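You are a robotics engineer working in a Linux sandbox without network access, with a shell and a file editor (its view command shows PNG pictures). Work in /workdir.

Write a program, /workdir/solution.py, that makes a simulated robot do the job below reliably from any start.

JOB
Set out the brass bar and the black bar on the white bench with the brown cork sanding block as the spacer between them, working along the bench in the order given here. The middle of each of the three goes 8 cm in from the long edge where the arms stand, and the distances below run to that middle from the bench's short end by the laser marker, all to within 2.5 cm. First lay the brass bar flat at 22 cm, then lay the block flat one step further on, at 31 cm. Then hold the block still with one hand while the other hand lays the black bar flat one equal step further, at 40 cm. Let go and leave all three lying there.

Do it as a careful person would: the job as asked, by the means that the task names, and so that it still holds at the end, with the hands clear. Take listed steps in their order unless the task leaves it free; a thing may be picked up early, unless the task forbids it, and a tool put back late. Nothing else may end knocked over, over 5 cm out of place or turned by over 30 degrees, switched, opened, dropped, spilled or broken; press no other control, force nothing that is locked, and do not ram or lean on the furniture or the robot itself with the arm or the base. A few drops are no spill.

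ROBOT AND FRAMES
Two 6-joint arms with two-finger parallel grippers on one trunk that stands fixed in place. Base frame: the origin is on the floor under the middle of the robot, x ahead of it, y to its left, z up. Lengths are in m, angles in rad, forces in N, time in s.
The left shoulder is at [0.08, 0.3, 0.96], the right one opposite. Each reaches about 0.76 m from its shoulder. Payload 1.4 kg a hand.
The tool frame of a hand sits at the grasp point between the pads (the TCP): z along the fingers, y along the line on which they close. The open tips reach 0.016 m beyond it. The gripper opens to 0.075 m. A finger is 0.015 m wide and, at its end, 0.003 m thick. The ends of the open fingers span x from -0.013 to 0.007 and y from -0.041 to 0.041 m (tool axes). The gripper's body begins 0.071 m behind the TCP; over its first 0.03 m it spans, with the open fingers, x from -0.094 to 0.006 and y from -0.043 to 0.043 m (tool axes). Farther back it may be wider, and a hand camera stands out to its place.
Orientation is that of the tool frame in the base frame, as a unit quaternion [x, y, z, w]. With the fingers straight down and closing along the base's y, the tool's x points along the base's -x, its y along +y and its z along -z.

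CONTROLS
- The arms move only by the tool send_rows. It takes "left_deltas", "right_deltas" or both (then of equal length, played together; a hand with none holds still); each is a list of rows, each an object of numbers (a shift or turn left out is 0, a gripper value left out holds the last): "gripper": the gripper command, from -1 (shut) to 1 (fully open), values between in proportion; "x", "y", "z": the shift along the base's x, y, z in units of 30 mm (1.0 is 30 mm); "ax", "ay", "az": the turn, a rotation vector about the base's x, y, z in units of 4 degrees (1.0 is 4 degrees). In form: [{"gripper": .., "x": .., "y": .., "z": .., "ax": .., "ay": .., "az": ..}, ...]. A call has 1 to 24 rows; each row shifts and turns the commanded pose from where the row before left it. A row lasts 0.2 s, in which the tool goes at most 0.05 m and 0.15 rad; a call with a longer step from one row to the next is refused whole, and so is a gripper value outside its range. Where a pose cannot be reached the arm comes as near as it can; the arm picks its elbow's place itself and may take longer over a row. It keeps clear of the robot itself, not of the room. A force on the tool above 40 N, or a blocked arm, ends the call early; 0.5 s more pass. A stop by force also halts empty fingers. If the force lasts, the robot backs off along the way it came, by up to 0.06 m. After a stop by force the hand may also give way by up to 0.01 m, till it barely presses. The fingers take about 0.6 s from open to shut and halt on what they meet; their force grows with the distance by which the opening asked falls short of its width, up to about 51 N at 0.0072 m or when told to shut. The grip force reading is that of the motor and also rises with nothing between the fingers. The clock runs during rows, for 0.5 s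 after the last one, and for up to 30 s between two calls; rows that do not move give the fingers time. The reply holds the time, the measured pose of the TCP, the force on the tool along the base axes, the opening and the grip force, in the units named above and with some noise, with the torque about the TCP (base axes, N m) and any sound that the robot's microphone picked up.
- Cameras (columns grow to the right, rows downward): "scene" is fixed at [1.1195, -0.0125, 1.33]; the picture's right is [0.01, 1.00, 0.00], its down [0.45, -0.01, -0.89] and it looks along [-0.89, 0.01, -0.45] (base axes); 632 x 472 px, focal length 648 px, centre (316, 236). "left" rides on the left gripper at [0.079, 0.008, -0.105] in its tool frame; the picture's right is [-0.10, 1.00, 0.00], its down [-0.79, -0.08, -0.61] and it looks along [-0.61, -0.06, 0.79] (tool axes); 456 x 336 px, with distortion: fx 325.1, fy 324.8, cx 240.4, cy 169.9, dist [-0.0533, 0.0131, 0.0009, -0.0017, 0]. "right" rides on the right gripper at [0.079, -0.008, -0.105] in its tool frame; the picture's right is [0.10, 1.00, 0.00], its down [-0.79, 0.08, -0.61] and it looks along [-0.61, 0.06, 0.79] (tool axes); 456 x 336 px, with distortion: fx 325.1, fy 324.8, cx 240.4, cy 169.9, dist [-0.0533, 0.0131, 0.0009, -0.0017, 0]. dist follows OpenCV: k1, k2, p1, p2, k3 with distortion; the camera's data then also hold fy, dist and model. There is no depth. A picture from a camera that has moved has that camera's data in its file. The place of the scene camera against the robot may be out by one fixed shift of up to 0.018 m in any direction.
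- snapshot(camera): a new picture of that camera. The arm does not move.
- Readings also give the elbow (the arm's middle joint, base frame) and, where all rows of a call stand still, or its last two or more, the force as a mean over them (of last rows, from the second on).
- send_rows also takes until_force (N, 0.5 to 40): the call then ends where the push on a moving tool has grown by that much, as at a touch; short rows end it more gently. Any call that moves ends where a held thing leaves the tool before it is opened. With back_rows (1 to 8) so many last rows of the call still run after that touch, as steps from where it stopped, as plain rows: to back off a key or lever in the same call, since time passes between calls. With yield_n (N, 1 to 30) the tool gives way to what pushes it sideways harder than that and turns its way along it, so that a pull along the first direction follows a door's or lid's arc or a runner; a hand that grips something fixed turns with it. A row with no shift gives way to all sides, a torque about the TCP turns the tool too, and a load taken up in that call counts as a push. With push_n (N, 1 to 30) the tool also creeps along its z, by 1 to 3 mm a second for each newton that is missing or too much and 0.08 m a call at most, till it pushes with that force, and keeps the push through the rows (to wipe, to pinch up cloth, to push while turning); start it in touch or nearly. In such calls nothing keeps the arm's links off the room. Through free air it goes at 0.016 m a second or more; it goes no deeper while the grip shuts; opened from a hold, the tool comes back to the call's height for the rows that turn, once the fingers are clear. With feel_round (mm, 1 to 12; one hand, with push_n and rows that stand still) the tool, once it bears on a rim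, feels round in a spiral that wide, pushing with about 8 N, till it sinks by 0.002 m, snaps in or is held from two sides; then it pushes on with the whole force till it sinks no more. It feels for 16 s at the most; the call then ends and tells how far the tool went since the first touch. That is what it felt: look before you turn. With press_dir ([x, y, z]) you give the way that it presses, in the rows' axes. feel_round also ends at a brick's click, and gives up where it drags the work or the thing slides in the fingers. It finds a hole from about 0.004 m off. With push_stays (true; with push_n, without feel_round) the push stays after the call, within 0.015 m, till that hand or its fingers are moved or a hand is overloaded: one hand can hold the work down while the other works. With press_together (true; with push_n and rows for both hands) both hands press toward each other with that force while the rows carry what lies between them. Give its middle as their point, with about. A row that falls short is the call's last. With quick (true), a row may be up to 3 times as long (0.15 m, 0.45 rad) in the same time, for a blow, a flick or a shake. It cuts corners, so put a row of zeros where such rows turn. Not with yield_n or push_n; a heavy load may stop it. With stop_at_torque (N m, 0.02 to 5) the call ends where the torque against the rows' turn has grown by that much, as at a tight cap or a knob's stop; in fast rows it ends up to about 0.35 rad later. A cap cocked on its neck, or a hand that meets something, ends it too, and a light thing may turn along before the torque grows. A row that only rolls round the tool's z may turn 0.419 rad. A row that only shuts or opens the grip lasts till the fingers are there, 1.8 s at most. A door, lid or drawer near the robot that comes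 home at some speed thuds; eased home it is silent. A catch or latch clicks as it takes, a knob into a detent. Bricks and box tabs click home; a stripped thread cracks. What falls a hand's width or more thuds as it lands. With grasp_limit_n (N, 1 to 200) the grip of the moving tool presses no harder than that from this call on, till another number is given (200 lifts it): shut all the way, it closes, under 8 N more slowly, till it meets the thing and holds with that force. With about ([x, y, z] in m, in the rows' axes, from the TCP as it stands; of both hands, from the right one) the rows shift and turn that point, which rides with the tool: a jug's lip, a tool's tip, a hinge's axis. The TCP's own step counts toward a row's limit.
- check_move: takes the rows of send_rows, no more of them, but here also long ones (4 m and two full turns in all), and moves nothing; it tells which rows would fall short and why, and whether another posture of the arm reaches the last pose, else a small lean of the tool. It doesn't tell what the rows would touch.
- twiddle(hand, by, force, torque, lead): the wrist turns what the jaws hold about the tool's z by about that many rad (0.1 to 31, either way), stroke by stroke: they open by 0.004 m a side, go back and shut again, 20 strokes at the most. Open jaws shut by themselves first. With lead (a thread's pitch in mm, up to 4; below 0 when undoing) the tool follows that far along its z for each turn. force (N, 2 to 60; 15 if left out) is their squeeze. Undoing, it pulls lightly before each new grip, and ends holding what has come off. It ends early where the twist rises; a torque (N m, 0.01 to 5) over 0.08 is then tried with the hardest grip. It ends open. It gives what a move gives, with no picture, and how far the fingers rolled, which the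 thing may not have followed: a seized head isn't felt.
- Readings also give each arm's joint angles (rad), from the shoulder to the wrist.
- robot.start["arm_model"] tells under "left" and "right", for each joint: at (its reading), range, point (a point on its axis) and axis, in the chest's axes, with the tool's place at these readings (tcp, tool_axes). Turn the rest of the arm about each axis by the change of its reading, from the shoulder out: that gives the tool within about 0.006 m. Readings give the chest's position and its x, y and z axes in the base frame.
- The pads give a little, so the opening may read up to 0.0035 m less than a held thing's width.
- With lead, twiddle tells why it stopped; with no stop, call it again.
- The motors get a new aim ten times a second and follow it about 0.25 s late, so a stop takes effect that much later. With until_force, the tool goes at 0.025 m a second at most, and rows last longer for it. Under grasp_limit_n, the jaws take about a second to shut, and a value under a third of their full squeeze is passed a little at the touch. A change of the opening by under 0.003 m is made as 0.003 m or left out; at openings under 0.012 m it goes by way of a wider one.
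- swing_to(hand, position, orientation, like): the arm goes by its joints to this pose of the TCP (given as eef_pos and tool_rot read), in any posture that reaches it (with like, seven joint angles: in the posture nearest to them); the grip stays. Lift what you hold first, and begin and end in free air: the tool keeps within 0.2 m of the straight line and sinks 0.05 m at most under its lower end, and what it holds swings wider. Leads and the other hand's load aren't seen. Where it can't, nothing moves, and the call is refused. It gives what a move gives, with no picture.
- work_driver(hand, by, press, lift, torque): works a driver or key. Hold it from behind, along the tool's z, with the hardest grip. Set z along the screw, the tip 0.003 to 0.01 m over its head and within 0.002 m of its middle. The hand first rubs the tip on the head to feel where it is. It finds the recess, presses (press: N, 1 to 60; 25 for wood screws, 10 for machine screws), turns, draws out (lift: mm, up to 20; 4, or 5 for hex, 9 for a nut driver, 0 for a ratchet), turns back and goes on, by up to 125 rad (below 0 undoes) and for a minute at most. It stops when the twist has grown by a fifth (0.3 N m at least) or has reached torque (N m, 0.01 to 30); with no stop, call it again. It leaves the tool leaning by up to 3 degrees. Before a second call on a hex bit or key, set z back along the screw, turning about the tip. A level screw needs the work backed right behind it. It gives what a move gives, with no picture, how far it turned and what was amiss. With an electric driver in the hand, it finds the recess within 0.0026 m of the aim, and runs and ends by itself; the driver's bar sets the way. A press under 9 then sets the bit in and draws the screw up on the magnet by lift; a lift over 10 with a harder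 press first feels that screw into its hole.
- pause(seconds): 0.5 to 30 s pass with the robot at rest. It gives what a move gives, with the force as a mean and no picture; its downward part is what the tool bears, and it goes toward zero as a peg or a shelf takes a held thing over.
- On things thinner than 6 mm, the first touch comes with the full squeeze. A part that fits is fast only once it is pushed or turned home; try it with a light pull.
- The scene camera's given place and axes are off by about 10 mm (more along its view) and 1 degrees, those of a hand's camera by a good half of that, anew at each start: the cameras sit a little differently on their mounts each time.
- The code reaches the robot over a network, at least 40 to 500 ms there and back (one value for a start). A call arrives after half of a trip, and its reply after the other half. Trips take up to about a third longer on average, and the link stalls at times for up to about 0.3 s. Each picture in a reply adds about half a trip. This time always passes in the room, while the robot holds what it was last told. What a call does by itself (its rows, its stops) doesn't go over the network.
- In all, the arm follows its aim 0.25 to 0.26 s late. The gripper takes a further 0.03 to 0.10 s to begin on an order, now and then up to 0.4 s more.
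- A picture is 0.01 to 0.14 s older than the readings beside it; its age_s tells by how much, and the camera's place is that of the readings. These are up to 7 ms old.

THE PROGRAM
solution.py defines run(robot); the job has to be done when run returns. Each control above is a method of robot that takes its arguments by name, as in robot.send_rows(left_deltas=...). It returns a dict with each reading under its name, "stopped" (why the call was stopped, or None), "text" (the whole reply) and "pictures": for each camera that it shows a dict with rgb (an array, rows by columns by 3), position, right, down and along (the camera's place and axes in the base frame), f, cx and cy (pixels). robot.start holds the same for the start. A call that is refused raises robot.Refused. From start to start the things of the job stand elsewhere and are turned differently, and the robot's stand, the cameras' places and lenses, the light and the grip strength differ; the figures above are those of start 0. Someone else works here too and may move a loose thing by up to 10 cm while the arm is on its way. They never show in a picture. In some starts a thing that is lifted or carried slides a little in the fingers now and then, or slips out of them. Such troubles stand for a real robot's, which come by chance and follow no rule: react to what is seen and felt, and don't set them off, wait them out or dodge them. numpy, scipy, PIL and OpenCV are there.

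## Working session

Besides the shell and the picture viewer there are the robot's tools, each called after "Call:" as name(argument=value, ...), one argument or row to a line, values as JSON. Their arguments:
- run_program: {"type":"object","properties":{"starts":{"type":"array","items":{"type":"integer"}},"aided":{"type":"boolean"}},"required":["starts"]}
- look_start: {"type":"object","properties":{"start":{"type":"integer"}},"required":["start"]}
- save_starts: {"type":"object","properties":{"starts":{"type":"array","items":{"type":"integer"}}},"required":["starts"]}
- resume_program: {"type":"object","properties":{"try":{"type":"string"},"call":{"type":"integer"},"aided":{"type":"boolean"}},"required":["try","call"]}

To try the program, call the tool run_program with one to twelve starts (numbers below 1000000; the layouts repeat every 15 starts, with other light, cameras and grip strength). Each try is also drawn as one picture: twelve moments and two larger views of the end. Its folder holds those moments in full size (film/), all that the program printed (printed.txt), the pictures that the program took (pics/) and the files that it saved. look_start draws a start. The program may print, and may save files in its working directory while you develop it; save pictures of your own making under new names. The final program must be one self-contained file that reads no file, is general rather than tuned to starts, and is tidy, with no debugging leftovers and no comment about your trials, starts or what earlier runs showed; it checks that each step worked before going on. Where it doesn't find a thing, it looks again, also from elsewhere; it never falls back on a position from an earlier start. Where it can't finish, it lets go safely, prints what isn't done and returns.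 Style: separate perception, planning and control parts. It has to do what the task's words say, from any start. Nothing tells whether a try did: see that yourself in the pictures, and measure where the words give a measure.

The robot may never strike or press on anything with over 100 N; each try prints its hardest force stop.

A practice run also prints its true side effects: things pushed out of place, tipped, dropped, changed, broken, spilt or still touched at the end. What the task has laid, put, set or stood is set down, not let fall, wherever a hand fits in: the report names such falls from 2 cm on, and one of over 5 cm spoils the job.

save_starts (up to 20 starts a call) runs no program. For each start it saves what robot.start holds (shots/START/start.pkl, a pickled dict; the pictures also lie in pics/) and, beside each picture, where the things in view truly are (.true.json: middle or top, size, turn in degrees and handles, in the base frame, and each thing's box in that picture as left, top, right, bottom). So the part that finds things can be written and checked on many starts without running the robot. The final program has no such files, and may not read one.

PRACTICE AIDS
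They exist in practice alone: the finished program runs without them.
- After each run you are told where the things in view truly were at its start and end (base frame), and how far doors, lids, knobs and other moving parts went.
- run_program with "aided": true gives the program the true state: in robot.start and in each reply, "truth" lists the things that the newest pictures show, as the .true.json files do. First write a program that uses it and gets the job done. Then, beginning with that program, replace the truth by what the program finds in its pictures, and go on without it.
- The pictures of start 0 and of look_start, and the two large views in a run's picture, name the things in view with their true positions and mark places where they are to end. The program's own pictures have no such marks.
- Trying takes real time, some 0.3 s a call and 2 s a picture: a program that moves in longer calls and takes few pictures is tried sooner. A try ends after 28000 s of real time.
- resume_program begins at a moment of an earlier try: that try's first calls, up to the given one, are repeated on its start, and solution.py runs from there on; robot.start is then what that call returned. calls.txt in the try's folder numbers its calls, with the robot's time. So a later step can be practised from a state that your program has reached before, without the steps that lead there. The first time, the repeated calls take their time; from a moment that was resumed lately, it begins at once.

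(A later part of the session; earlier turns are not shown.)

```bash
cd /workdir; ls; wc -l src/*.py; cat dev/build.sh; cat src/50_job.py
```

```text
dev
pics
runs
shots
solution.py
src
start0
  161 src/00_head.py
  270 src/10_pictures.py
  320 src/20_world.py
  240 src/30_planning.py
  147 src/40_control.py
  365 src/50_job.py
 1503 total
#!/bin/bash
cd /workdir
case "$1" in
 final) cat src/*.py > solution.py;;
 scen) cat src/*.py dev/harness.py dev/scen.py > solution.py;;
 *) cat src/*.py dev/harness.py > solution.py;;
esac
python3 -m py_compile solution.py && rm -rf __pycache__


# ======================================================================== the job

ORDER = (BRASS, BLOCK, BLACK)
GOOD_ENOUGH = 0.013
STILL_IN_PLACE = TOLERANCE - 0.008
VIEW_LEAN = 20 * DEG
WAITING_OFFSET = 0.08
SWAY_FROM_HOLDER = 12 * DEG
BEYOND_TO_PICK, BEYOND_TO_LAY = 0.018, 0.009
HELD_UP = 0.018
MOST_SETBACKS = 16
MOST_SEARCHES = 4
MOST_GLIMPSES = 4

# Views of the bench's edges: the hand's distances from the long edge and the short end, and its yaw in degrees.
SURVEY_VIEWS = {"left": ((-0.03, 0.01, 0), (-0.04, 0.13, 25), (-0.01, 0.07, -15), (-0.02, 0.27, -10)),
                "right": ((-0.04, 0.55, 0), (-0.03, 0.43, 25))}


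class Impasse(Exception):
    """The job can't be finished."""


def hands_for(name):
    """Both hands, the thing's own first."""
    return sorted(HANDS, key=lambda hand: hand != OWN_HAND[name])


def has_moved(before, after, shift, angle):
    return np.linalg.norm(after[:2] - before[:2]) > shift or abs(half_turn(after[2] - before[2])) > angle


class Job:
    """The steps of the job; each one checks its result and raises Setback if that is amiss."""

    def __init__(self, robot):
        self.world = World(robot.start)
        self.plan = Planner(self.world)
        self.hands = Hands(robot, self.world)
        self.in_hand = {}
        self.gripped_at = {}
        self.laid = []
        self.surveyed = False
        self.vain_searches = 0

    def say(self, text):
        print(f"[{self.hands.reading['time_s']:5.1f} s] {text}")

    def where(self, name):
        from_edge, from_end = self.world.distances(self.world.place(name))
        return f"{100 * from_end:.1f} cm from the end and {100 * from_edge:.1f} cm from the edge"

    # ---- looking

    def look_from(self, hand, pose):
        if pose is None:
            return {}
        self.hands.travel(hand, pose, opening=FULL_OPENING)
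        return self.hands.look(hand)

    def rest(self, hand):
        pose = self.plan.rest_pose(hand)
        if np.linalg.norm(self.hands.pose(hand).p - pose.p) > 0.03:
            self.hands.travel(hand, pose)

    def survey(self):
        """Find the bench's corner, and learn each arm's errors, from views that have to agree."""
        world, plan = self.world, self.plan
        self.hands.look("left")
        for shift in (0.0, -0.06, 0.08, -0.12):
            world.forget_bench()
            for from_edge, from_end, yaw in SURVEY_VIEWS["left"]:
                self.look_from("left", plan.overview_pose("left", from_edge, from_end + shift, yaw * DEG))
                if world.edges_seen[SHORT_END]:
                    shift = 0.0
            if min(world.edges_seen.values()) >= 2:
                break
        else:
            raise Impasse("the bench's corner wasn't found")
        self.rest("left")
        for from_edge, from_end, yaw in SURVEY_VIEWS["right"]:
            self.look_from("right", plan.overview_pose("right", from_edge, from_end, yaw * DEG))
        self.rest("right")
        self.surveyed = True

    def make_way_for(self, hand):
        for other in HANDS:
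            if other != hand and other not in self.in_hand:
                self.rest(other)

    def look_at(self, name, hand, lean, place=None):
        """Bring the hand's camera to the thing, following it if it has moved; True once it is seen whole."""
        self.make_way_for(hand)
        place = self.world.place(name) if place is None else place
        for _ in range(3):
            seen = self.look_from(hand, self.plan.view_pose(hand, name, place, lean))
            if name in seen and has_moved(place, self.world.place(name), 0.02, 15 * DEG):
                place = self.world.place(name)
            elif seen.get(name):
                return True
            else:
                self.plan.vary()
                if name not in seen:
                    break
        return False

    def find(self, name, hand, lean):
        """See the thing from close by: where it is thought to be, else wherever it shows.

        If a bar doesn't show clearly from anywhere, the block is moved in case that hides it.
        """
        world = self.world
        if name in world.known and self.look_at(name, hand, lean):
            return
        self.say(f"looking for the {name}")
        glimpses = []
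        for searcher, pose in self.search_views(name):
            if pose is None:
                self.rest(hand)
                seen = self.hands.look("scene")
            else:
                self.make_way_for(searcher)
                seen = self.look_from(searcher, pose)
            if name in seen or name in world.hints:
                place = world.place(name) if name in seen else world.hints[name]
                if self.look_at(name, hand, lean, place):
                    return
                if BLOCK in self.plan.neighbours(name, place):
                    glimpses.append(place)
            if len(glimpses) == MOST_GLIMPSES:
                break
        world.known.discard(name)
        self.vain_searches += 1
        if self.vain_searches == MOST_SEARCHES:
            raise Impasse(f"the {name} wasn't found")
        if BLOCK in world.known and (glimpses or self.vain_searches == 1):
            self.say(f"the {name} may be hidden by the block")
            world.suppose(name, np.median(glimpses or [world.place(BLOCK)], axis=0))
            self.park(BLOCK)
        raise Setback(f"the {name} hasn't been seen clearly yet")

    def search_views(self, name):
        """(hand, pose) for views all along the bench, those near the thing's last place first."""
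        yield None, None
        stops = [("left", 0.06), ("left", 0.15), ("left", 0.24), ("left", 0.33),
                 ("right", 0.42), ("right", 0.51), ("right", 0.60), ("right", 0.69)]
        last = self.world.distances(self.world.place(name))[1] if name in self.world.known else FROM_END[name]
        for from_edge in (0.02, 0.10, -0.05):
            for hand, from_end in sorted(stops, key=lambda stop: abs(stop[1] - last)):
                pose = self.plan.overview_pose(hand, from_edge, from_end, height=0.13)
                if pose is not None:
                    yield hand, pose

    # ---- handling

    def take(self, name, grasp):
        """From a view of the thing, close the fingers on it; returns the grasp as it turned out."""
        hands, plan, hand = self.hands, self.plan, grasp.hand
        planned = self.world.place(name)
        hands.move(hand, plan.last_look_pose(name, grasp, planned), step=0.03)
        seen = hands.look(hand)
        place = self.world.place(name)
        if name not in seen or has_moved(planned, place, 0.015, 8 * DEG):
            raise Setback(f"the {name} is no longer under the hand")
        place[2] = planned[2] + half_turn(place[2] - planned[2])
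        hover, pick = plan.hover_pose(name, grasp, place), plan.grasp_pose(grasp, place)
        if grasp.opening < FULL_OPENING:
            hands.open(hand, grasp.opening)
        hands.move(hand, hover, step=0.01)
        hands.settle(hand, hover, across=0.0012 if name == BLOCK else 0.0025, otherwise=0.006)
        left_over = hands.lower(hand, pick, beyond=0.0 if name == BLOCK else BEYOND_TO_PICK)
        if left_over > 0.008:
            raise Setback(f"the fingers met something {1000 * left_over:.0f} mm above the grip on the {name}")
        hands.ease(hand)
        self.in_hand[hand], self.gripped_at[hand] = name, hands.pose(hand)
        hands.shut(hand)
        if not hands.grips(hand, name):
            raise Setback(f"the fingers closed to {1000 * hands.opening(hand):.0f} mm and missed the {name}")
        tool = hands.pose(hand).p
        along = (tool[:2] - place[:2]) @ lengthways(grasp, place)[:2]
        return grasp._replace(along=along, height=tool[2] - self.world.z)

    def carry(self, name, hand, path):
        """Follow the path with the thing in the hand, checking the grip after each leg."""
        self.world.held.add(name)
        for pose in path:
            self.hands.move_level(hand, pose, step=0.02)
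            if not self.hands.grips(hand, name):
                raise Setback(f"the {name} slipped in the fingers")

    def set_down(self, name, hand, pose):
        """Bring the held thing just over its place, lower it until the bench bears it, and let go."""
        self.hands.move(hand, raised(pose, 0.01), step=0.01)
        if not self.hands.grips(hand, name):
            raise Setback(f"the {name} slipped in the fingers")
        if self.hands.lower(hand, pose, beyond=BEYOND_TO_LAY) > HELD_UP:
            raise Setback(f"something lies where the {name} was to go")
        self.release(hand)

    def bring_down(self, hand):
        """Lower the held thing right where it is or, if something lies under it, where it was taken from."""
        hands, origin, tool = self.hands, self.gripped_at[hand], self.hands.pose(hand)
        if hands.lower(hand, raised(tool, origin.p[2] - tool.p[2]), beyond=BEYOND_TO_LAY) > HELD_UP:
            hands.move_level(hand, raised(tool, origin.p[2] + HIGH_CARRY - tool.p[2]), step=0.015)
            hands.move_level(hand, raised(origin, HIGH_CARRY), step=0.02)
            hands.lower(hand, origin, beyond=BEYOND_TO_LAY)

    def release(self, hand):
        name = self.in_hand[hand]
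        self.hands.ease(hand)
        self.hands.open(hand, max(RELEASE_OPENING[name], self.hands.opening(hand) + 0.012))
        del self.in_hand[hand]
        tool = self.hands.pose(hand)
        if name in self.world.held:
            across = tool.R[:, 1]
            self.world.suppose(name, np.r_[tool.p[:2], np.arctan2(-across[0], across[1])])
        self.hands.move_level(hand, withdrawn(tool, SIZE[name][2] + 0.016), step=0.015)

    def pick_up(self, name, target, hands):
        """Find the thing and grip it so that it can be laid at the target; returns the grasp."""
        grasp = self.plan.grasp(name, target, hands)
        hand = grasp.hand if grasp else hands[0]
        self.find(name, hand, grasp.lean if grasp else VIEW_LEAN)
        self.hands.look("scene")
        grasp = self.plan.grasp(name, target, [hand])
        if grasp is None or self.plan.in_the_way(name, target):
            raise Setback(f"no clear way to take the {name} where it goes")
        return self.take(name, grasp)

    def transfer(self, name, target):
        """Pick the thing up and lay it at the target; returns the hand that did so."""
        grasp = self.pick_up(name, target, hands_for(name))
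        lay = self.plan.laying_pose(grasp, target)
        self.carry(name, grasp.hand, self.plan.carry_path(name, grasp, self.hands.pose(grasp.hand), lay))
        self.set_down(name, grasp.hand, lay)
        self.world.suppose(name, target)
        return grasp.hand

    def park(self, name):
        """Move the thing to a free place from which its own hand can take it to its goal."""
        self.say(f"moving the {name} aside")
        plan, goal = self.plan, self.world.goal(name)
        for place in plan.parking_places(name)[:40]:
            if plan.grasp(name, goal, [OWN_HAND[name]], place) and plan.grasp(name, place, hands_for(name)):
                self.transfer(name, place)
                return
        raise Setback(f"no free place for the {name}")

    def clear_the_way(self, name):
        """Move aside what keeps the fingers from the thing, or the thing from its goal."""
        world, plan, goal = self.world, self.plan, self.world.goal(name)
        if name not in world.known or not plan.grasp(name, world.place(name), hands_for(name)):
            self.find(name, OWN_HAND[name], VIEW_LEAN)
            neighbours = plan.neighbours(name, world.place(name))
            if neighbours and not plan.grasp(name, world.place(name), hands_for(name)):
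                self.park(neighbours[0])
                raise Setback(f"the {name} had to be freed first")
        for other in plan.in_the_way(name, goal):
            self.park(other)

    def hold_block(self):
        """Grip the laid block with the left hand and press it lightly onto the bench."""
        in_view = self.look_at(BLOCK, "left", VIEW_LEAN) or self.look_at(BLOCK, "left", VIEW_LEAN)
        if not in_view or self.world.miss(BLOCK) > STILL_IN_PLACE:
            raise Setback("the block is no longer where it was laid")
        grasp = self.plan.holding_grasp()
        if grasp is None:
            raise Setback("the block can't be reached to hold it")
        self.take(BLOCK, grasp)
        self.hands.lower("left", self.hands.pose("left"), beyond=0.012)
        if not self.hands.grips("left", BLOCK):
            raise Setback("the hold on the block was lost")
        self.say("holding the block")

    def lay_beside_held_block(self):
        """Bring the black bar near, hold the block with the left hand, and lay the bar with the right."""
        world, plan, hands = self.world, self.plan, self.hands
        if not plan.grasp(BLACK, world.goal(BLACK), ["right"]) and plan.grasp(BLACK, world.place(BLACK), ["left"]):
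            self.park(BLACK)
        grasp = self.pick_up(BLACK, world.goal(BLACK), ["right"])
        waiting = plan.laying_pose(grasp, world.on_bench(FROM_EDGE, FROM_END[BLACK] + WAITING_OFFSET))
        self.carry(BLACK, "right", plan.carry_path(BLACK, grasp, hands.pose("right"), waiting))
        self.hold_block()
        lay = plan.swayed(plan.laying_pose(grasp, world.goal(BLACK)), "right", SWAY_FROM_HOLDER)
        self.carry(BLACK, "right", [raised(lay, 0.016)])
        self.set_down(BLACK, "right", lay)
        world.suppose(BLACK, world.goal(BLACK))
        hands.move("right", withdrawn(waiting, 0.05), step=0.02)
        if not hands.grips("left", BLOCK):
            raise Setback("the block wasn't held throughout")
        self.release("left")
        return "right"

    def lay(self, name):
        """One step of the job, with a look at the result; raises Setback unless the thing lies right."""
        world = self.world
        self.clear_the_way(name)
        hand = self.lay_beside_held_block() if name == BLACK else self.transfer(name, world.goal(name))
        self.find(name, hand, VIEW_LEAN)
        self.say(f"the {name} lies {self.where(name)}")
        if world.miss(name) > GOOD_ENOUGH:
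            raise Setback(f"the {name} is {1000 * world.miss(name):.0f} mm off")
        self.laid.append(name)

    def free_hands(self):
        """Set down whatever a hand still holds, and take both hands clear."""
        for hand in ("right", "left"):
            if hand in self.in_hand:
                if self.in_hand[hand] in self.world.held and self.hands.held_width(hand) > 0.002:
                    self.bring_down(hand)
                self.release(hand)
            self.rest(hand)

    def check_row(self):
        """Look at the row; the first thing that is no longer in place undoes the steps from it on."""
        seen = self.hands.look("scene")
        for index, name in enumerate(list(self.laid)):
            if not seen.get(name) or self.world.miss(name) > GOOD_ENOUGH:
                self.find(name, OWN_HAND[name], VIEW_LEAN)
            if self.world.miss(name) > STILL_IN_PLACE:
                self.say(f"the {name} has been moved to {self.where(name)}")
                del self.laid[index:]
                return

    def work(self):
        """Take the steps in their order, going back as far as needed after each setback."""
        setbacks = 0
        while setbacks < MOST_SETBACKS:
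            try:
                self.free_hands()
                if not self.surveyed:
                    self.survey()
                self.check_row()
                if len(self.laid) == len(ORDER):
                    return
                self.lay(ORDER[len(self.laid)])
            except Setback as setback:
                self.say(setback)
                self.plan.vary()
                setbacks += 1
        raise Impasse("too many setbacks")

    def finish(self):
        """Leave both hands empty and clear, and report on each thing."""
        for _ in range(3):
            try:
                self.free_hands()
                break
            except Setback as setback:
                self.say(setback)
        for name in ORDER:
            done = name in self.laid and name in self.world.known
            self.say(f"done: the {name} lies {self.where(name)}" if done else f"NOT DONE: the {name}")


def run(robot):
    job = Job(robot)
    try:
        job.work()
    except (Impasse, robot.Refused) as trouble:
        job.say(f"giving up: {trouble}")
    finally:
        job.finish()
```

```bash
cd /workdir; cat src/30_planning.py; cat dev/scen.py
```

```text
# ======================================================================== planning

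Grasp = namedtuple("Grasp", "hand lean along height opening skew")
Grasp.__doc__ = """How a hand takes a thing: its lean, the TCP's offset along the thing and its height
over the thing's foot, the opening on the way in, and the hand's heading against the thing's."""

OWN_HAND = {BRASS: "left", BLOCK: "left", BLACK: "right"}
SIDE = {"left": 1.0, "right": -1.0}
LOW_CARRY, MIDDLE_CARRY, HIGH_CARRY = 0.022, 0.033, 0.044
SAG = 0.010
TRAVEL_HEIGHT = 0.08
LEAST_ROOM = 0.004
RELEASE_OPENING = {BRASS: 0.030, BLOCK: FULL_OPENING, BLACK: 0.028}

# The choices for each thing's grasp, the best ones first; angles in degrees.  The black bar is taken
# by its near end with a leaning hand, which leaves room for the other hand on the block.
Ways = namedtuple("Ways", "best_lean leans offsets tip_heights openings skews")
BAR_WAYS = (0.0,), (0.040, 0.028, 0.022), (0, 180, -15, 15, -30, 30)
GRASP_WAYS = {
    BRASS: Ways(30, range(10, 51, 5), (-0.005, -0.016, -0.025, 0.012), *BAR_WAYS),
    BLOCK: Ways(30, range(10, 56, 5), (0.0, -0.015, -0.03, -0.042, 0.015), (0.007, 0.013), (FULL_OPENING,), (0, 180)),
    BLACK: Ways(45, range(40, 51, 5), (-0.022, -0.012, 0.0), *BAR_WAYS),
}


def hand_points(opening, camera):
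    """Points on the hand's outside, in its tool frame."""
    points = []
    for back in (0.0, 0.012, 0.022, 0.032, 0.045, 0.06, 0.075, 0.087):
        thick = min(0.003 + 0.42 * max(back - 0.012, 0.0), 0.033)
        points += itertools.product((0.007, -0.002 - 0.6 * back),
                                    (opening / 2, opening / 2 + thick, -opening / 2, -opening / 2 - thick),
                                    (TIP_REACH - back,))
    points += itertools.product(np.linspace(-0.094, 0.006, 6), np.linspace(-0.045, 0.045, 5), (-0.071, -0.086, -0.101))
    points += [(-0.044 + 0.034 * np.cos(a), 0.034 * np.sin(a), z)
               for a in np.arange(8) * np.pi / 4 for z in np.arange(-0.12, -0.25, -0.02)]
    points += [camera + corner for corner in itertools.product((-0.013, 0.013), repeat=3)]
    points += list(np.linspace(camera, (0.0, 0.0, -0.12), 5))
    return np.array(points, float)


def tip_depth(lean):
    """How far the fingertips reach below the TCP."""
    return TIP_REACH * np.cos(lean) + 0.006 * np.sin(lean)


def lengthways(grasp, place):
    """The direction along the thing that leads away from the hand."""
    return heading(place[2] + grasp.skew - half_turn(grasp.skew))


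class Planner:
    """Chooses views, grasps, paths and free places from the world's estimate; moves nothing."""

    def __init__(self, world):
        self.world = world
        self.variations = itertools.cycle((0.0, -1.0, 1.0))
        self.variation = next(self.variations)

    def vary(self):
        """Take the next views and grasps from a little elsewhere, so that a failure isn't repeated."""
        self.variation = next(self.variations)

    # ---- poses

    def grasp_pose(self, grasp, place):
        p = [place[0], place[1], self.world.z + grasp.height] + grasp.along * lengthways(grasp, place)
        return Pose(p, tool_axes(place[2] + grasp.skew, grasp.lean))

    def hover_pose(self, name, grasp, place):
        """Above the grasp, with the fingertips just clear of the thing's top."""
        tips = grasp.height - tip_depth(grasp.lean)
        return raised(self.grasp_pose(grasp, place), SIZE[name][2] - tips + (0.010 if name == BLOCK else 0.018))

    def last_look_pose(self, name, grasp, place):
        """Just above the hover pose, or higher where the wide open fingers would come near another thing."""
        hover = self.hover_pose(name, grasp, place)
        low = withdrawn(hover, 0.01)
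        room = self.clearance(self.hand_at(grasp.hand, low, FULL_OPENING), self.world.lying(but=name))
        return low if room > 0.02 else withdrawn(hover, 0.025)

    def view_pose(self, hand, name, place, lean):
        """A pose within reach from which the hand's camera sees the whole thing past the fingertips."""
        aim = np.array([place[0], place[1], self.world.z + SIZE[name][2] / 2])
        aim -= (0.025 if name == BLOCK else 0.0) * heading(place[2])
        bearing = np.arctan2(*(aim - self.world.arms[hand].points[0])[1::-1])
        for yaw in (place[2], (place[2] + bearing) / 2, bearing):
            for tilt in np.arange(np.clip(lean, 20 * DEG, 42 * DEG) - 8 * DEG * abs(self.variation), 58 * DEG, 5 * DEG):
                R = tool_axes(yaw + 12 * DEG * self.variation, tilt)
                high_enough = (self.world.z + TRAVEL_HEIGHT - aim[2]) / np.cos(tilt)
                pose = Pose(aim - max(high_enough, 0.115 if name == BLOCK else 0.09) * R[:, 2], R)
                if self.world.reaches(hand, pose):
                    return pose
        return None

    def overview_pose(self, hand, from_edge, from_end, yaw=0.0, height=0.12):
        """A pose over this point of the bench, as upright as the arm can manage there."""
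        x, y, bench_yaw = self.world.on_bench(from_edge, from_end)
        for lean in np.arange(0, 46, 5) * DEG:
            pose = Pose(np.array([x, y, self.world.z + height]), tool_axes(bench_yaw + yaw, lean))
            if self.world.reaches(hand, pose):
                return pose
        return None

    def rest_pose(self, hand):
        shoulder = self.world.arms[hand].points[1]
        return Pose(np.array([shoulder[0] + 0.22, shoulder[1], self.world.z + 0.125]), tool_axes(0.0, 5 * DEG))

    @staticmethod
    def swayed(pose, hand, angle):
        """The pose tipped about the fingertips toward the hand's own side, and raised to allow for that."""
        tips = pose.p + pose.R @ [0.003, 0.0, TIP_REACH]
        ahead = np.cross(pose.R[:, 1], UP)
        R = turn(-SIDE[hand] * angle * ahead)
        return Pose(tips + R @ (pose.p - tips) + UP * 0.01 * np.sin(angle), R @ pose.R)

    # ---- clearances

    def hand_at(self, hand, pose, opening):
        return placed(pose, hand_points(opening, self.world.camera_on_tool(hand)))

    def clearance(self, points, things):
        """The least distance from points to the things (name -> place)."""
        gaps = [1.0]
        for name, place in things.items():
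            beside, above = footprint_distance(name, place, points), points[..., 2] - self.world.z - SIZE[name][2]
            gaps.append((np.hypot(beside.clip(min=0), above.clip(min=0)) + np.maximum(beside, above).clip(max=0)).min())
        return min(gaps)

    def _others_near(self, name, area, distance):
        return [other for other, at in self.world.lying(but=name).items()
                if footprint_distance(other, at, area).min() < distance]

    def in_the_way(self, name, place):
        """The things that lie where this one is to be laid, or too near for the fingers."""
        return self._others_near(name, footprint(name, place, margins=(0.012, 0.024)), 0.0)

    def neighbours(self, name, place):
        """The things so close to this place that they may keep the fingers from it, or hide it."""
        return self._others_near(name, footprint(name, place), 0.04)

    # ---- grasps

    def _grasp_options(self, name, hands, place):
        """(cost, grasp) for all ways to take the thing, the most natural ones cheapest.

        A skewed grip swings the thing round as it shuts, so it is only for a thing that lies free.
        """
        ways = GRASP_WAYS[name]
        if self.neighbours(name, place):
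            ways = ways._replace(skews=(0, 180))
        for hand, lean, along, tips, opening, skew in itertools.product(hands, *ways[1:]):
            cost = (20 * hands.index(hand) + abs(lean - ways.best_lean - 10 * self.variation) / 8
                    + 70 * abs(along - ways.offsets[0]) + 2 * ways.tip_heights.index(tips)
                    + ways.openings.index(opening) + (2 if skew == 180 else abs(skew) / 3))
            yield cost, Grasp(hand, lean * DEG, along, tip_depth(lean * DEG) + tips, opening, skew * DEG)

    def laying_pose(self, grasp, target):
        """Where the tool goes to lay what it holds, squared up in its fingers, at the target."""
        return self.grasp_pose(grasp._replace(skew=0.0), target)

    def grasp(self, name, target, hands, place=None):
        """The best grasp that can take the thing from its place to the target, or None."""
        place = self.world.place(name) if place is None else place
        others = self.world.lying(but=name)
        best = None
        for cost, grasp in sorted(self._grasp_options(name, hands, place)):
            if best and cost >= best[0]:
                break
            if abs((place[2] + grasp.skew + np.pi) % (2 * np.pi) - np.pi) > 110 * DEG:
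                continue
            pick, lay = self.grasp_pose(grasp, place), self.laying_pose(grasp, target)
            at_pick = self.hand_at(grasp.hand, pick, grasp.opening)
            at_lay = self.hand_at(grasp.hand, lay, RELEASE_OPENING[name])
            camera = placed(pick, self.world.camera_on_tool(grasp.hand))
            room = min(self.clearance(np.vstack([at_pick, at_lay]), others), camera[2] - self.world.z - 0.013)
            cost += 600 * max(0.012 - room, 0.0)
            if room < LEAST_ROOM or best and cost >= best[0]:
                continue
            bend = np.inf
            for pose in (self.hover_pose(name, grasp, place), raised(lay, LOW_CARRY), pick, lay):
                if bend >= LEAST_BEND:
                    bend = min(bend, self.world.bend(grasp.hand, pose))
            cost += 50 * max(SAFE_BEND + 0.05 - bend, 0.0)
            if bend >= LEAST_BEND and not (best and cost >= best[0]):
                best = cost, grasp

    def holding_grasp(self):
        """The left hand's grip on the laid block: upright at its far end, to leave room beside it."""
        place = self.world.place(BLOCK)
        for along, lean in itertools.product((0.04, 0.025), np.arange(10, 41, 3) * DEG):
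            grasp = Grasp("left", lean, along, tip_depth(lean) + 0.008, FULL_OPENING, 0.0)
            if self.world.reaches("left", self.hover_pose(BLOCK, grasp, place)):
                return grasp
        return None

    # ---- carrying

    def carry_path(self, name, grasp, pick, lay):
        """Poses that take the held thing low over the bench, round the other things where possible."""
        others = self.world.lying(but=name)
        rest = Pose(np.array([0.0, 0.0, self.world.z + grasp.height]), tool_axes(0.0, grasp.lean))
        grid = np.array(list(itertools.product(np.linspace(-0.5, 0.5, 7), (-0.5, 0, 0.5), (0,)))) * SIZE[name]
        load = placed(invert(rest), grid + [-grasp.along, 0.0, self.world.z])
        hand = np.vstack([hand_points(SIZE[name][1], self.world.camera_on_tool(grasp.hand)), load])
        low, high = np.minimum(pick.p, lay.p), np.maximum(pick.p, lay.p)
        vias = [None] + list(itertools.product(np.linspace(low[0] - 0.03, high[0], 6),
                                               np.linspace(low[1] - 0.03, high[1] + 0.03, 6)))
        options = []
        for height, via in itertools.product((LOW_CARRY, MIDDLE_CARRY, HIGH_CARRY), vias):
            path = [raised(pick, height), raised(lay, height)]
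            if via:
                path.insert(1, Pose(np.array([*via, path[0].p[2]]), between(pick, lay, 0.5).R))
            poses = [between(a, b, share) for a, b in zip(path, path[1:]) for share in np.linspace(0.1, 0.9, 9)]
            room = self.clearance(np.array([placed(pose, hand) for pose in poses]) - UP * SAG, others)
            shadow = self.clearance(np.array([placed(pose, load) for pose in poses]) - UP * height, others)
            length = sum(np.linalg.norm(b.p - a.p) for a, b in zip(path, path[1:]))
            cost = length + 0.02 * bool(via) + 10 * height + 50 * max(0.012 - room, 0) + 8 * max(0.015 - shadow, 0)
            options.append((cost, path))
        options.sort(key=lambda option: option[0])
        for _, path in options:
            if all(self.world.bend(grasp.hand, pose) >= LEAST_BEND for pose in path):
                return path
        return [withdrawn(pick, HIGH_CARRY), withdrawn(lay, HIGH_CARRY)]

    def parking_places(self, name):
        """Free places for the thing, clear of the row that is to be laid, nearest first."""
        here, others = self.world.place(name), self.world.lying(but=name)
        goals = {thing: self.world.goal(thing) for thing in SIZE}
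        places = []
        for from_edge, from_end in itertools.product(np.arange(0.08, 0.25, 0.015), np.arange(0.07, 0.62, 0.02)):
            place = self.world.on_bench(from_edge, from_end)
            foot = body_at(name, place, self.world.z)
            room = min(self.clearance(foot, goals), self.clearance(foot, others))
            if room > 0.035 and self.world.is_bare(name, place, 0.02):
                places.append(place)
        return sorted(places, key=lambda place: np.linalg.norm(place[:2] - here[:2]))


# ---------------- dev scenarios
SCEN=['brass_by_block','black_by_block','block_on_goal','black_by_block','brass_by_block']
_lay0=Job.lay
_state={}
def _beside(place,rng,side,mover):
    """place of mover so that block and bar are side by side with a small gap"""
    gap=rng.uniform(-0.001,0.008);ang=rng.uniform(-18,18)*DEG;along=rng.uniform(-0.035,0.035)
    d=0.031+0.0065+gap+0.035*abs(np.sin(ang))
    yaw=place[2]+ang
    byaw=yaw if mover==BLOCK else place[2]
    p=place[:2]+along*heading(byaw)[:2]+side*d*heading(byaw+np.pi/2)[:2]
    print('SCEN gap %.0f ang %.0f along %.0f side %d'%(gap*1000,ang/DEG,along*1000,side))
    return np.r_[p,yaw]
def _force(self,name,target):
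    w=self.plan.in_the_way;self.plan.in_the_way=lambda *a:[]
    try:self.transfer(name,target)
    finally:del self.plan.in_the_way
    self.free_hands()
def lay(self,name):
    W=self.world
    if 'kind' not in _state:
        seed=int(abs(self.hands.robot.start['pictures']['scene']['position'][0])*1e4)+int(abs(self.hands.robot.start['left_eef_pos'][0])*1e4)
        _state['rng']=np.random.default_rng(seed);_state['kind']=SCEN[_state['rng'].integers(len(SCEN))];print('SCEN',_state['kind'])
    rng,kind=_state['rng'],_state['kind']
    if 'done' not in _state:
        if kind in('brass_by_block','brass_at_end') and name==BRASS:
            old=W.place(BLOCK)
            if kind=='brass_by_block':
                if 'moved' not in _state:
                    _force(self,BRASS,W.on_bench(0.15,0.10));_state['moved']=1
                self.find(BRASS,'left',VIEW_LEAN)
                b=W.place(BRASS);_force(self,BLOCK,_beside(b,rng,-1,BLOCK))
            else:
                if 'moved' not in _state:
                    _force(self,BRASS,W.on_bench(0.09,0.14));_state['moved']=1
                self.find(BRASS,'left',VIEW_LEAN)
                b=W.place(BRASS);_force(self,BLOCK,b+[0.092+rng.uniform(0,0.006),rng.uniform(-0.025,0.025),0])
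            W.forget(BRASS,b+[0.02,0.06,0.1],np.array([0.003,0.003,DEG]));_state['done']=1;self.say('SCEN set')
            return
        if kind=='black_by_block' and name==BLOCK:
            if 'old' not in _state:_state['old']=W.place(BLACK) if BLACK in W.known else W.on_bench(0.2,0.55)
            if 'moved' not in _state:
                if BLACK not in W.known:self.find(BLACK,'right',VIEW_LEAN)
                _force(self,BLACK,_beside(W.goal(BLOCK),rng,-1,BLACK));_state['moved']=1
            _force(self,BLOCK,W.goal(BLOCK));self.laid.append(BLOCK)
            W.forget(BLACK,_state['old'],np.array([0.003,0.003,DEG]));_state['done']=1;self.say('SCEN set')
            return
        if kind=='block_on_goal' and name==BRASS:
            _force(self,BLOCK,W.goal(BRASS)+[0.01,0.005,0]);W.held.add(BLOCK);_state['done']=1;self.say('SCEN set')
            self.plan.carry_path=lambda n,g,pick,lay:[raised(pick,0.05),raised(lay,0.05)]
            try:_lay0(self,name)
            finally:W.held.discard(BLOCK);del self.plan.carry_path
            return
        if kind=='block_by_brass' and name==BLACK:
            old=W.place(BLOCK)
            _force(self,BLOCK,_beside(W.place(BRASS),rng,-1,BLOCK))
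            W.forget(BLOCK,old,np.array([0.003,0.003,DEG]));_state['done']=1;self.say('SCEN set')
            return
    _lay0(self,name)
Job.lay=lay
```

```bash
cd /workdir; cat src/00_head.py src/40_control.py
```

```text
"""Set out the brass bar, the cork block and the black bar in a row along the bench.

Parts: geometry, perception (pictures -> outlines -> one estimate of the bench, the
things and the arms' errors), planning (grasps, views, free places), control (the
arms) and the job itself.  All lengths are in m and all angles in rad.
"""
import itertools
from collections import namedtuple

import cv2
import numpy as np
from scipy.spatial.transform import Rotation

BRASS, BLOCK, BLACK = "brass bar", "cork block", "black bar"
SIZE = {BRASS: (0.070, 0.013, 0.006), BLOCK: (0.110, 0.062, 0.030), BLACK: (0.070, 0.013, 0.006)}
EDGE_RADIUS = {BRASS: 0.0005, BLOCK: 0.004, BLACK: 0.0005}
FROM_END = {BRASS: 0.22, BLOCK: 0.31, BLACK: 0.40}
FROM_EDGE = 0.08
TOLERANCE = 0.025
BENCH_HEIGHT = 0.875
HANDS = ("left", "right")
FULL_OPENING = 0.075
TIP_REACH = 0.016
ELBOW = 2
SAFE_BEND, LEAST_BEND = 0.9, 0.75
DEG = np.pi / 180
UP = np.array([0.0, 0.0, 1.0])


# ======================================================================== geometry

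Pose = namedtuple("Pose", "p R")


def turn(vector):
    return cv2.Rodrigues(np.asarray(vector, float))[0]


def turn_between(R_from, R_to):
    return Rotation.from_matrix(R_to @ R_from.T).as_rotvec()


def nearest_rotation(M):
    U, _, Vt = np.linalg.svd(M)
    return U @ Vt


def compose(a, b):
    return Pose(a.p + a.R @ b.p, a.R @ b.R)


def invert(a):
    return Pose(-a.R.T @ a.p, a.R.T)


def nudged(pose, delta):
    """The pose shifted by delta[:3] and turned in place by delta[3:], in its parent's axes."""
    return Pose(pose.p + delta[:3], turn(delta[3:]) @ pose.R)


def between(a, b, share):
    return nudged(a, share * np.r_[b.p - a.p, turn_between(a.R, b.R)])


def raised(pose, height):
    return Pose(pose.p + UP * height, pose.R)


def withdrawn(pose, height):
    """The tool's pose raised and drawn back along its heading, so that the arm needn't stretch for it."""
    return Pose(pose.p + height * (UP - 0.5 * np.cross(pose.R[:, 1], UP)), pose.R)


def placed(pose, points):
    return points @ pose.R.T + pose.p


def heading(yaw):
    return np.array([np.cos(yaw), np.sin(yaw), 0.0])


def half_turn(angle):
    """The angle wrapped to -90..90 degrees, as each thing looks the same turned end for end."""
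    return (angle + np.pi / 2) % np.pi - np.pi / 2


def tool_axes(yaw, lean):
    """Fingers closing level and across the heading, leaning from straight down toward it."""
    return turn(UP * yaw) @ turn([0.0, -lean, 0.0]) @ np.diag([-1.0, 1.0, -1.0])


def rounded_box(size, radius):
    """Points whose convex hull is a box with rounded edges, standing on the origin."""
    ways = np.array([w for w in itertools.product((0, 1), repeat=3) if any(w)], float)
    corner = np.array(size) / 2 - radius + radius * ways / np.linalg.norm(ways, axis=1)[:, None]
    signs = np.array(list(itertools.product((-1, 1), repeat=3)))
    return (signs[:, None] * corner).reshape(-1, 3) + UP * size[2] / 2


BODY = {name: rounded_box(SIZE[name], EDGE_RADIUS[name]) for name in SIZE}


def body_at(name, place, z):
    """The thing's hull points when it lies flat at place (x, y, yaw) on a top of height z."""
    return BODY[name] @ turn(UP * place[2]).T + [place[0], place[1], z]


def footprint(name, place, margins=(0.0, 0.0)):
    """A grid of points (x, y) all over the thing's footprint, made longer and wider by the margins."""
    grid = np.array(list(itertools.product(np.linspace(-1, 1, 9), repeat=2)))
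    return grid * (np.array(SIZE[name][:2]) / 2 + margins) @ turn(UP * place[2])[:2, :2].T + place[:2]


def footprint_distance(name, place, points):
    """How far points (..., 2 or more) lie outside of the thing's footprint; below 0 inside."""
    local = np.abs((points[..., :2] - place[:2]) @ turn(UP * place[2])[:2, :2]) - np.array(SIZE[name][:2]) / 2
    return np.linalg.norm(local.clip(min=0), axis=-1) + local.max(axis=-1).clip(max=0)


class Kinematics:
    """One arm's chain of joints, from the model that the robot gives."""

    MARGINS = (0.05, 0.05, 0.3, 0.03, 0.1, 0.05)

    def __init__(self, model, chest):
        self.used = [i for i, axis in enumerate(model["axis"]) if any(axis)]
        self.rest = np.array(model["at"])[self.used]
        self.limits = np.array(model["range"])[self.used] + np.outer(self.MARGINS, [1, -1])
        self.points = np.array(model["point"])[self.used] + chest
        axes = np.array(model["axis"], float)[self.used]
        self.axes = axes / np.linalg.norm(axes, axis=1)[:, None]
        self.tool = Pose(np.array(model["tcp"]) + chest, nearest_rotation(np.array(model["tool_axes"]).T))

    def forward(self, angles):
        """The tool's pose, a point on each joint's axis, and those axes."""
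        link, points, axes = Pose(np.zeros(3), np.eye(3)), [], []
        for point, axis, change in zip(self.points, self.axes, angles - self.rest):
            points.append(link.p + link.R @ point)
            axes.append(link.R @ axis)
            R = turn(axis * change)
            link = compose(link, Pose(point - R @ point, R))
        return compose(link, self.tool), np.array(points), np.array(axes)

    def nearest(self, pose):
        """The joint angles, clear of their limits, that come nearest to the pose, and how near."""
        angles = np.clip(self.rest, *self.limits.T)
        for _ in range(25):
            tool, points, axes = self.forward(angles)
            error = np.r_[pose.p - tool.p, 0.2 * turn_between(tool.R, pose.R)]
            if np.linalg.norm(error) < 5e-4:
                break
            J = np.vstack([np.cross(axes, tool.p - points).T, 0.2 * axes.T])
            step = J.T @ np.linalg.solve(J @ J.T + 2e-5 * np.eye(6), error)
            angles = np.clip(angles + step / max(1.0, np.abs(step).max() / 0.4), *self.limits.T)
        return angles, np.linalg.norm(error)

    def inverse(self, pose):
        """Joint angles that reach the pose, or None."""
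        angles, error = self.nearest(pose)
        return angles if error < 1e-3 else None



# ======================================================================== control

SHIFT_UNIT, TURN_UNIT, MOST_ROWS = 0.030, 4 * DEG, 24
PRESS_STEP = 0.005
FIRM_GRIP = 5.0


class Setback(Exception):
    """A step didn't work out and has to be taken again."""


class Hands:
    """Moves the arms to true poses, by way of the world's estimate of their errors.

    The joints are soft: a hand sent a little beyond what it touches presses on it lightly.  A touch
    is told by the tool no longer following its aim, as friction swamps the reading of the force.
    """

    def __init__(self, robot, world):
        self.robot, self.world = robot, world
        self.reading = robot.start
        self.pressed_to = {}

    def pose(self, hand):
        return self.world.tool(self.reading, hand)

    def opening(self, hand):
        return self.reading[hand + "_gripper_width"]

    def look(self, camera):
        picture = Picture(camera, self.robot.snapshot(camera=camera)["pictures"][camera])
        return self.world.absorb(picture, self.reading)

    def _wait(self, seconds):
        self.reading = self.robot.pause(seconds=seconds)

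    def _send(self, hand, rows):
        for first in range(0, len(rows), MOST_ROWS):
            try:
                self.reading = self.robot.send_rows(**{hand + "_deltas": rows[first:first + MOST_ROWS]})
                trouble = self.reading["stopped"]
            except self.robot.Refused as refusal:
                trouble = f"refused: {refusal}"
            if trouble:
                self.pressed_to.pop(hand, None)
                raise Setback(f"the {hand} hand was stopped ({trouble})")

    @staticmethod
    def _rows(delta, step, eased=True):
        """Rows that add up to the shift and turn in delta, none of them longer than step."""
        span = max(np.linalg.norm(delta[:3]) / step, np.linalg.norm(delta[3:]) / min(4 * step, 0.14))
        count = int(span * (np.pi / 2 if eased else 1.0)) + 1
        shares = np.linspace(0.0, 1.0, count + 1)
        shares = np.diff((1 - np.cos(np.pi * shares)) / 2 if eased else shares)
        units = delta / pose_spread(SHIFT_UNIT, TURN_UNIT)
        return [dict(zip(("x", "y", "z", "ax", "ay", "az"), (units * share).tolist())) for share in shares]

    @staticmethod
    def _grip_value(opening):
        return float(np.clip(2 * opening / FULL_OPENING - 1, -1.0, 1.0))

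    def _aim(self, hand):
        """What the readings would show if nothing held the hand up."""
        return self.pressed_to.get(hand) or read_pose(self.reading, hand)

    def _way_to(self, hand, pose):
        now, aim = self._aim(hand), self.world.reading_for(hand, pose)
        return np.r_[aim.p - now.p, turn_between(now.R, aim.R)]

    def move(self, hand, pose, step=0.04, opening=None):
        rows = self._rows(self._way_to(hand, pose), step)
        if opening is not None:
            rows[0]["gripper"] = self._grip_value(opening)
        self.pressed_to.pop(hand, None)
        self._send(hand, rows)
        if self.world.angles(self.reading, hand)[ELBOW] < (SAFE_BEND + LEAST_BEND) / 2:
            self._wait(2.5)  # a stretched arm is slow to come to rest

    def move_level(self, hand, pose, step):
        """Move to the pose, and make good the height that a reversal of the friction has cost."""
        self.move(hand, pose, step)
        if abs(self.pose(hand).p[2] - pose.p[2]) > 0.005:
            self.move(hand, pose, step)

    def settle(self, hand, pose, across, otherwise):
        """Take up what the joints' friction has left of a move, most exactly across the fingers."""
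        for _ in range(4):
            way = self._way_to(hand, pose)
            if (abs(way[:3] @ pose.R[:, 1]) < across and np.linalg.norm(way[:3]) < otherwise
                    and np.linalg.norm(way[3:]) < 1.5 * DEG):
                return
            self.move(hand, pose, step=0.02)
        if np.linalg.norm(self._way_to(hand, pose)[:3]) > 0.012:
            raise Setback(f"the {hand} hand didn't get where it was sent")

    def travel(self, hand, pose, opening=None):
        """Take the empty hand to the pose, rising clear of the things first."""
        for _ in range(3):
            now = self.pose(hand)
            lacking = self.world.z + TRAVEL_HEIGHT - now.p[2]
            if lacking < 0.012:
                break
            self.move(hand, withdrawn(now, lacking + 0.005), step=0.025)
        self.move(hand, pose, opening=opening)
        if np.linalg.norm(self._way_to(hand, pose)[:3]) > 0.015:
            self.move(hand, pose)

    def _push(self, hand, way):
        self.pressed_to[hand] = nudged(self._aim(hand), way)
        self._send(hand, self._rows(way, 0.006, eased=False))

    def _press(self, hand):
        """Set the aim a little lower; returns whether the tool has followed it."""
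        before = self.pose(hand).p[2]
        self._push(hand, np.r_[-UP * PRESS_STEP, 0.0, 0.0, 0.0])
        return before - self.pose(hand).p[2] > PRESS_STEP / 3

    def lower(self, hand, pose, beyond=0.0):
        """Go down to the pose, and that far beyond, until something bears the hand; returns the height left."""
        self._push(hand, self._way_to(hand, raised(pose, -beyond / 3)))
        for _ in range(5):
            if self.pose(hand).p[2] < pose.p[2] - beyond + 0.003 or not self._press(hand):
                break
        return self.pose(hand).p[2] - pose.p[2]

    def ease(self, hand):
        """Take back the downward press, so that the fingers can move without bearing on the bench."""
        excess = read_pose(self.reading, hand).p[2] - self._aim(hand).p[2]
        if excess > 0.002:
            self._push(hand, np.r_[UP * excess, 0.0, 0.0, 0.0])

    def open(self, hand, opening):
        self._send(hand, [{"gripper": self._grip_value(opening)}, {}])

    def shut(self, hand):
        self._send(hand, [{"gripper": -1.0}, {}])

    def held_width(self, hand):
        """The width of what the fingers press on, 0 if nothing; a slack grip is given time to take again."""
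        if self.reading[hand + "_finger_force"] < FIRM_GRIP:
            self._wait(0.8)
        return self.opening(hand) if self.reading[hand + "_finger_force"] >= FIRM_GRIP else 0.0

    def grips(self, hand, name):
        return -0.0055 < self.held_width(hand) - SIZE[name][1] < 0.004
```

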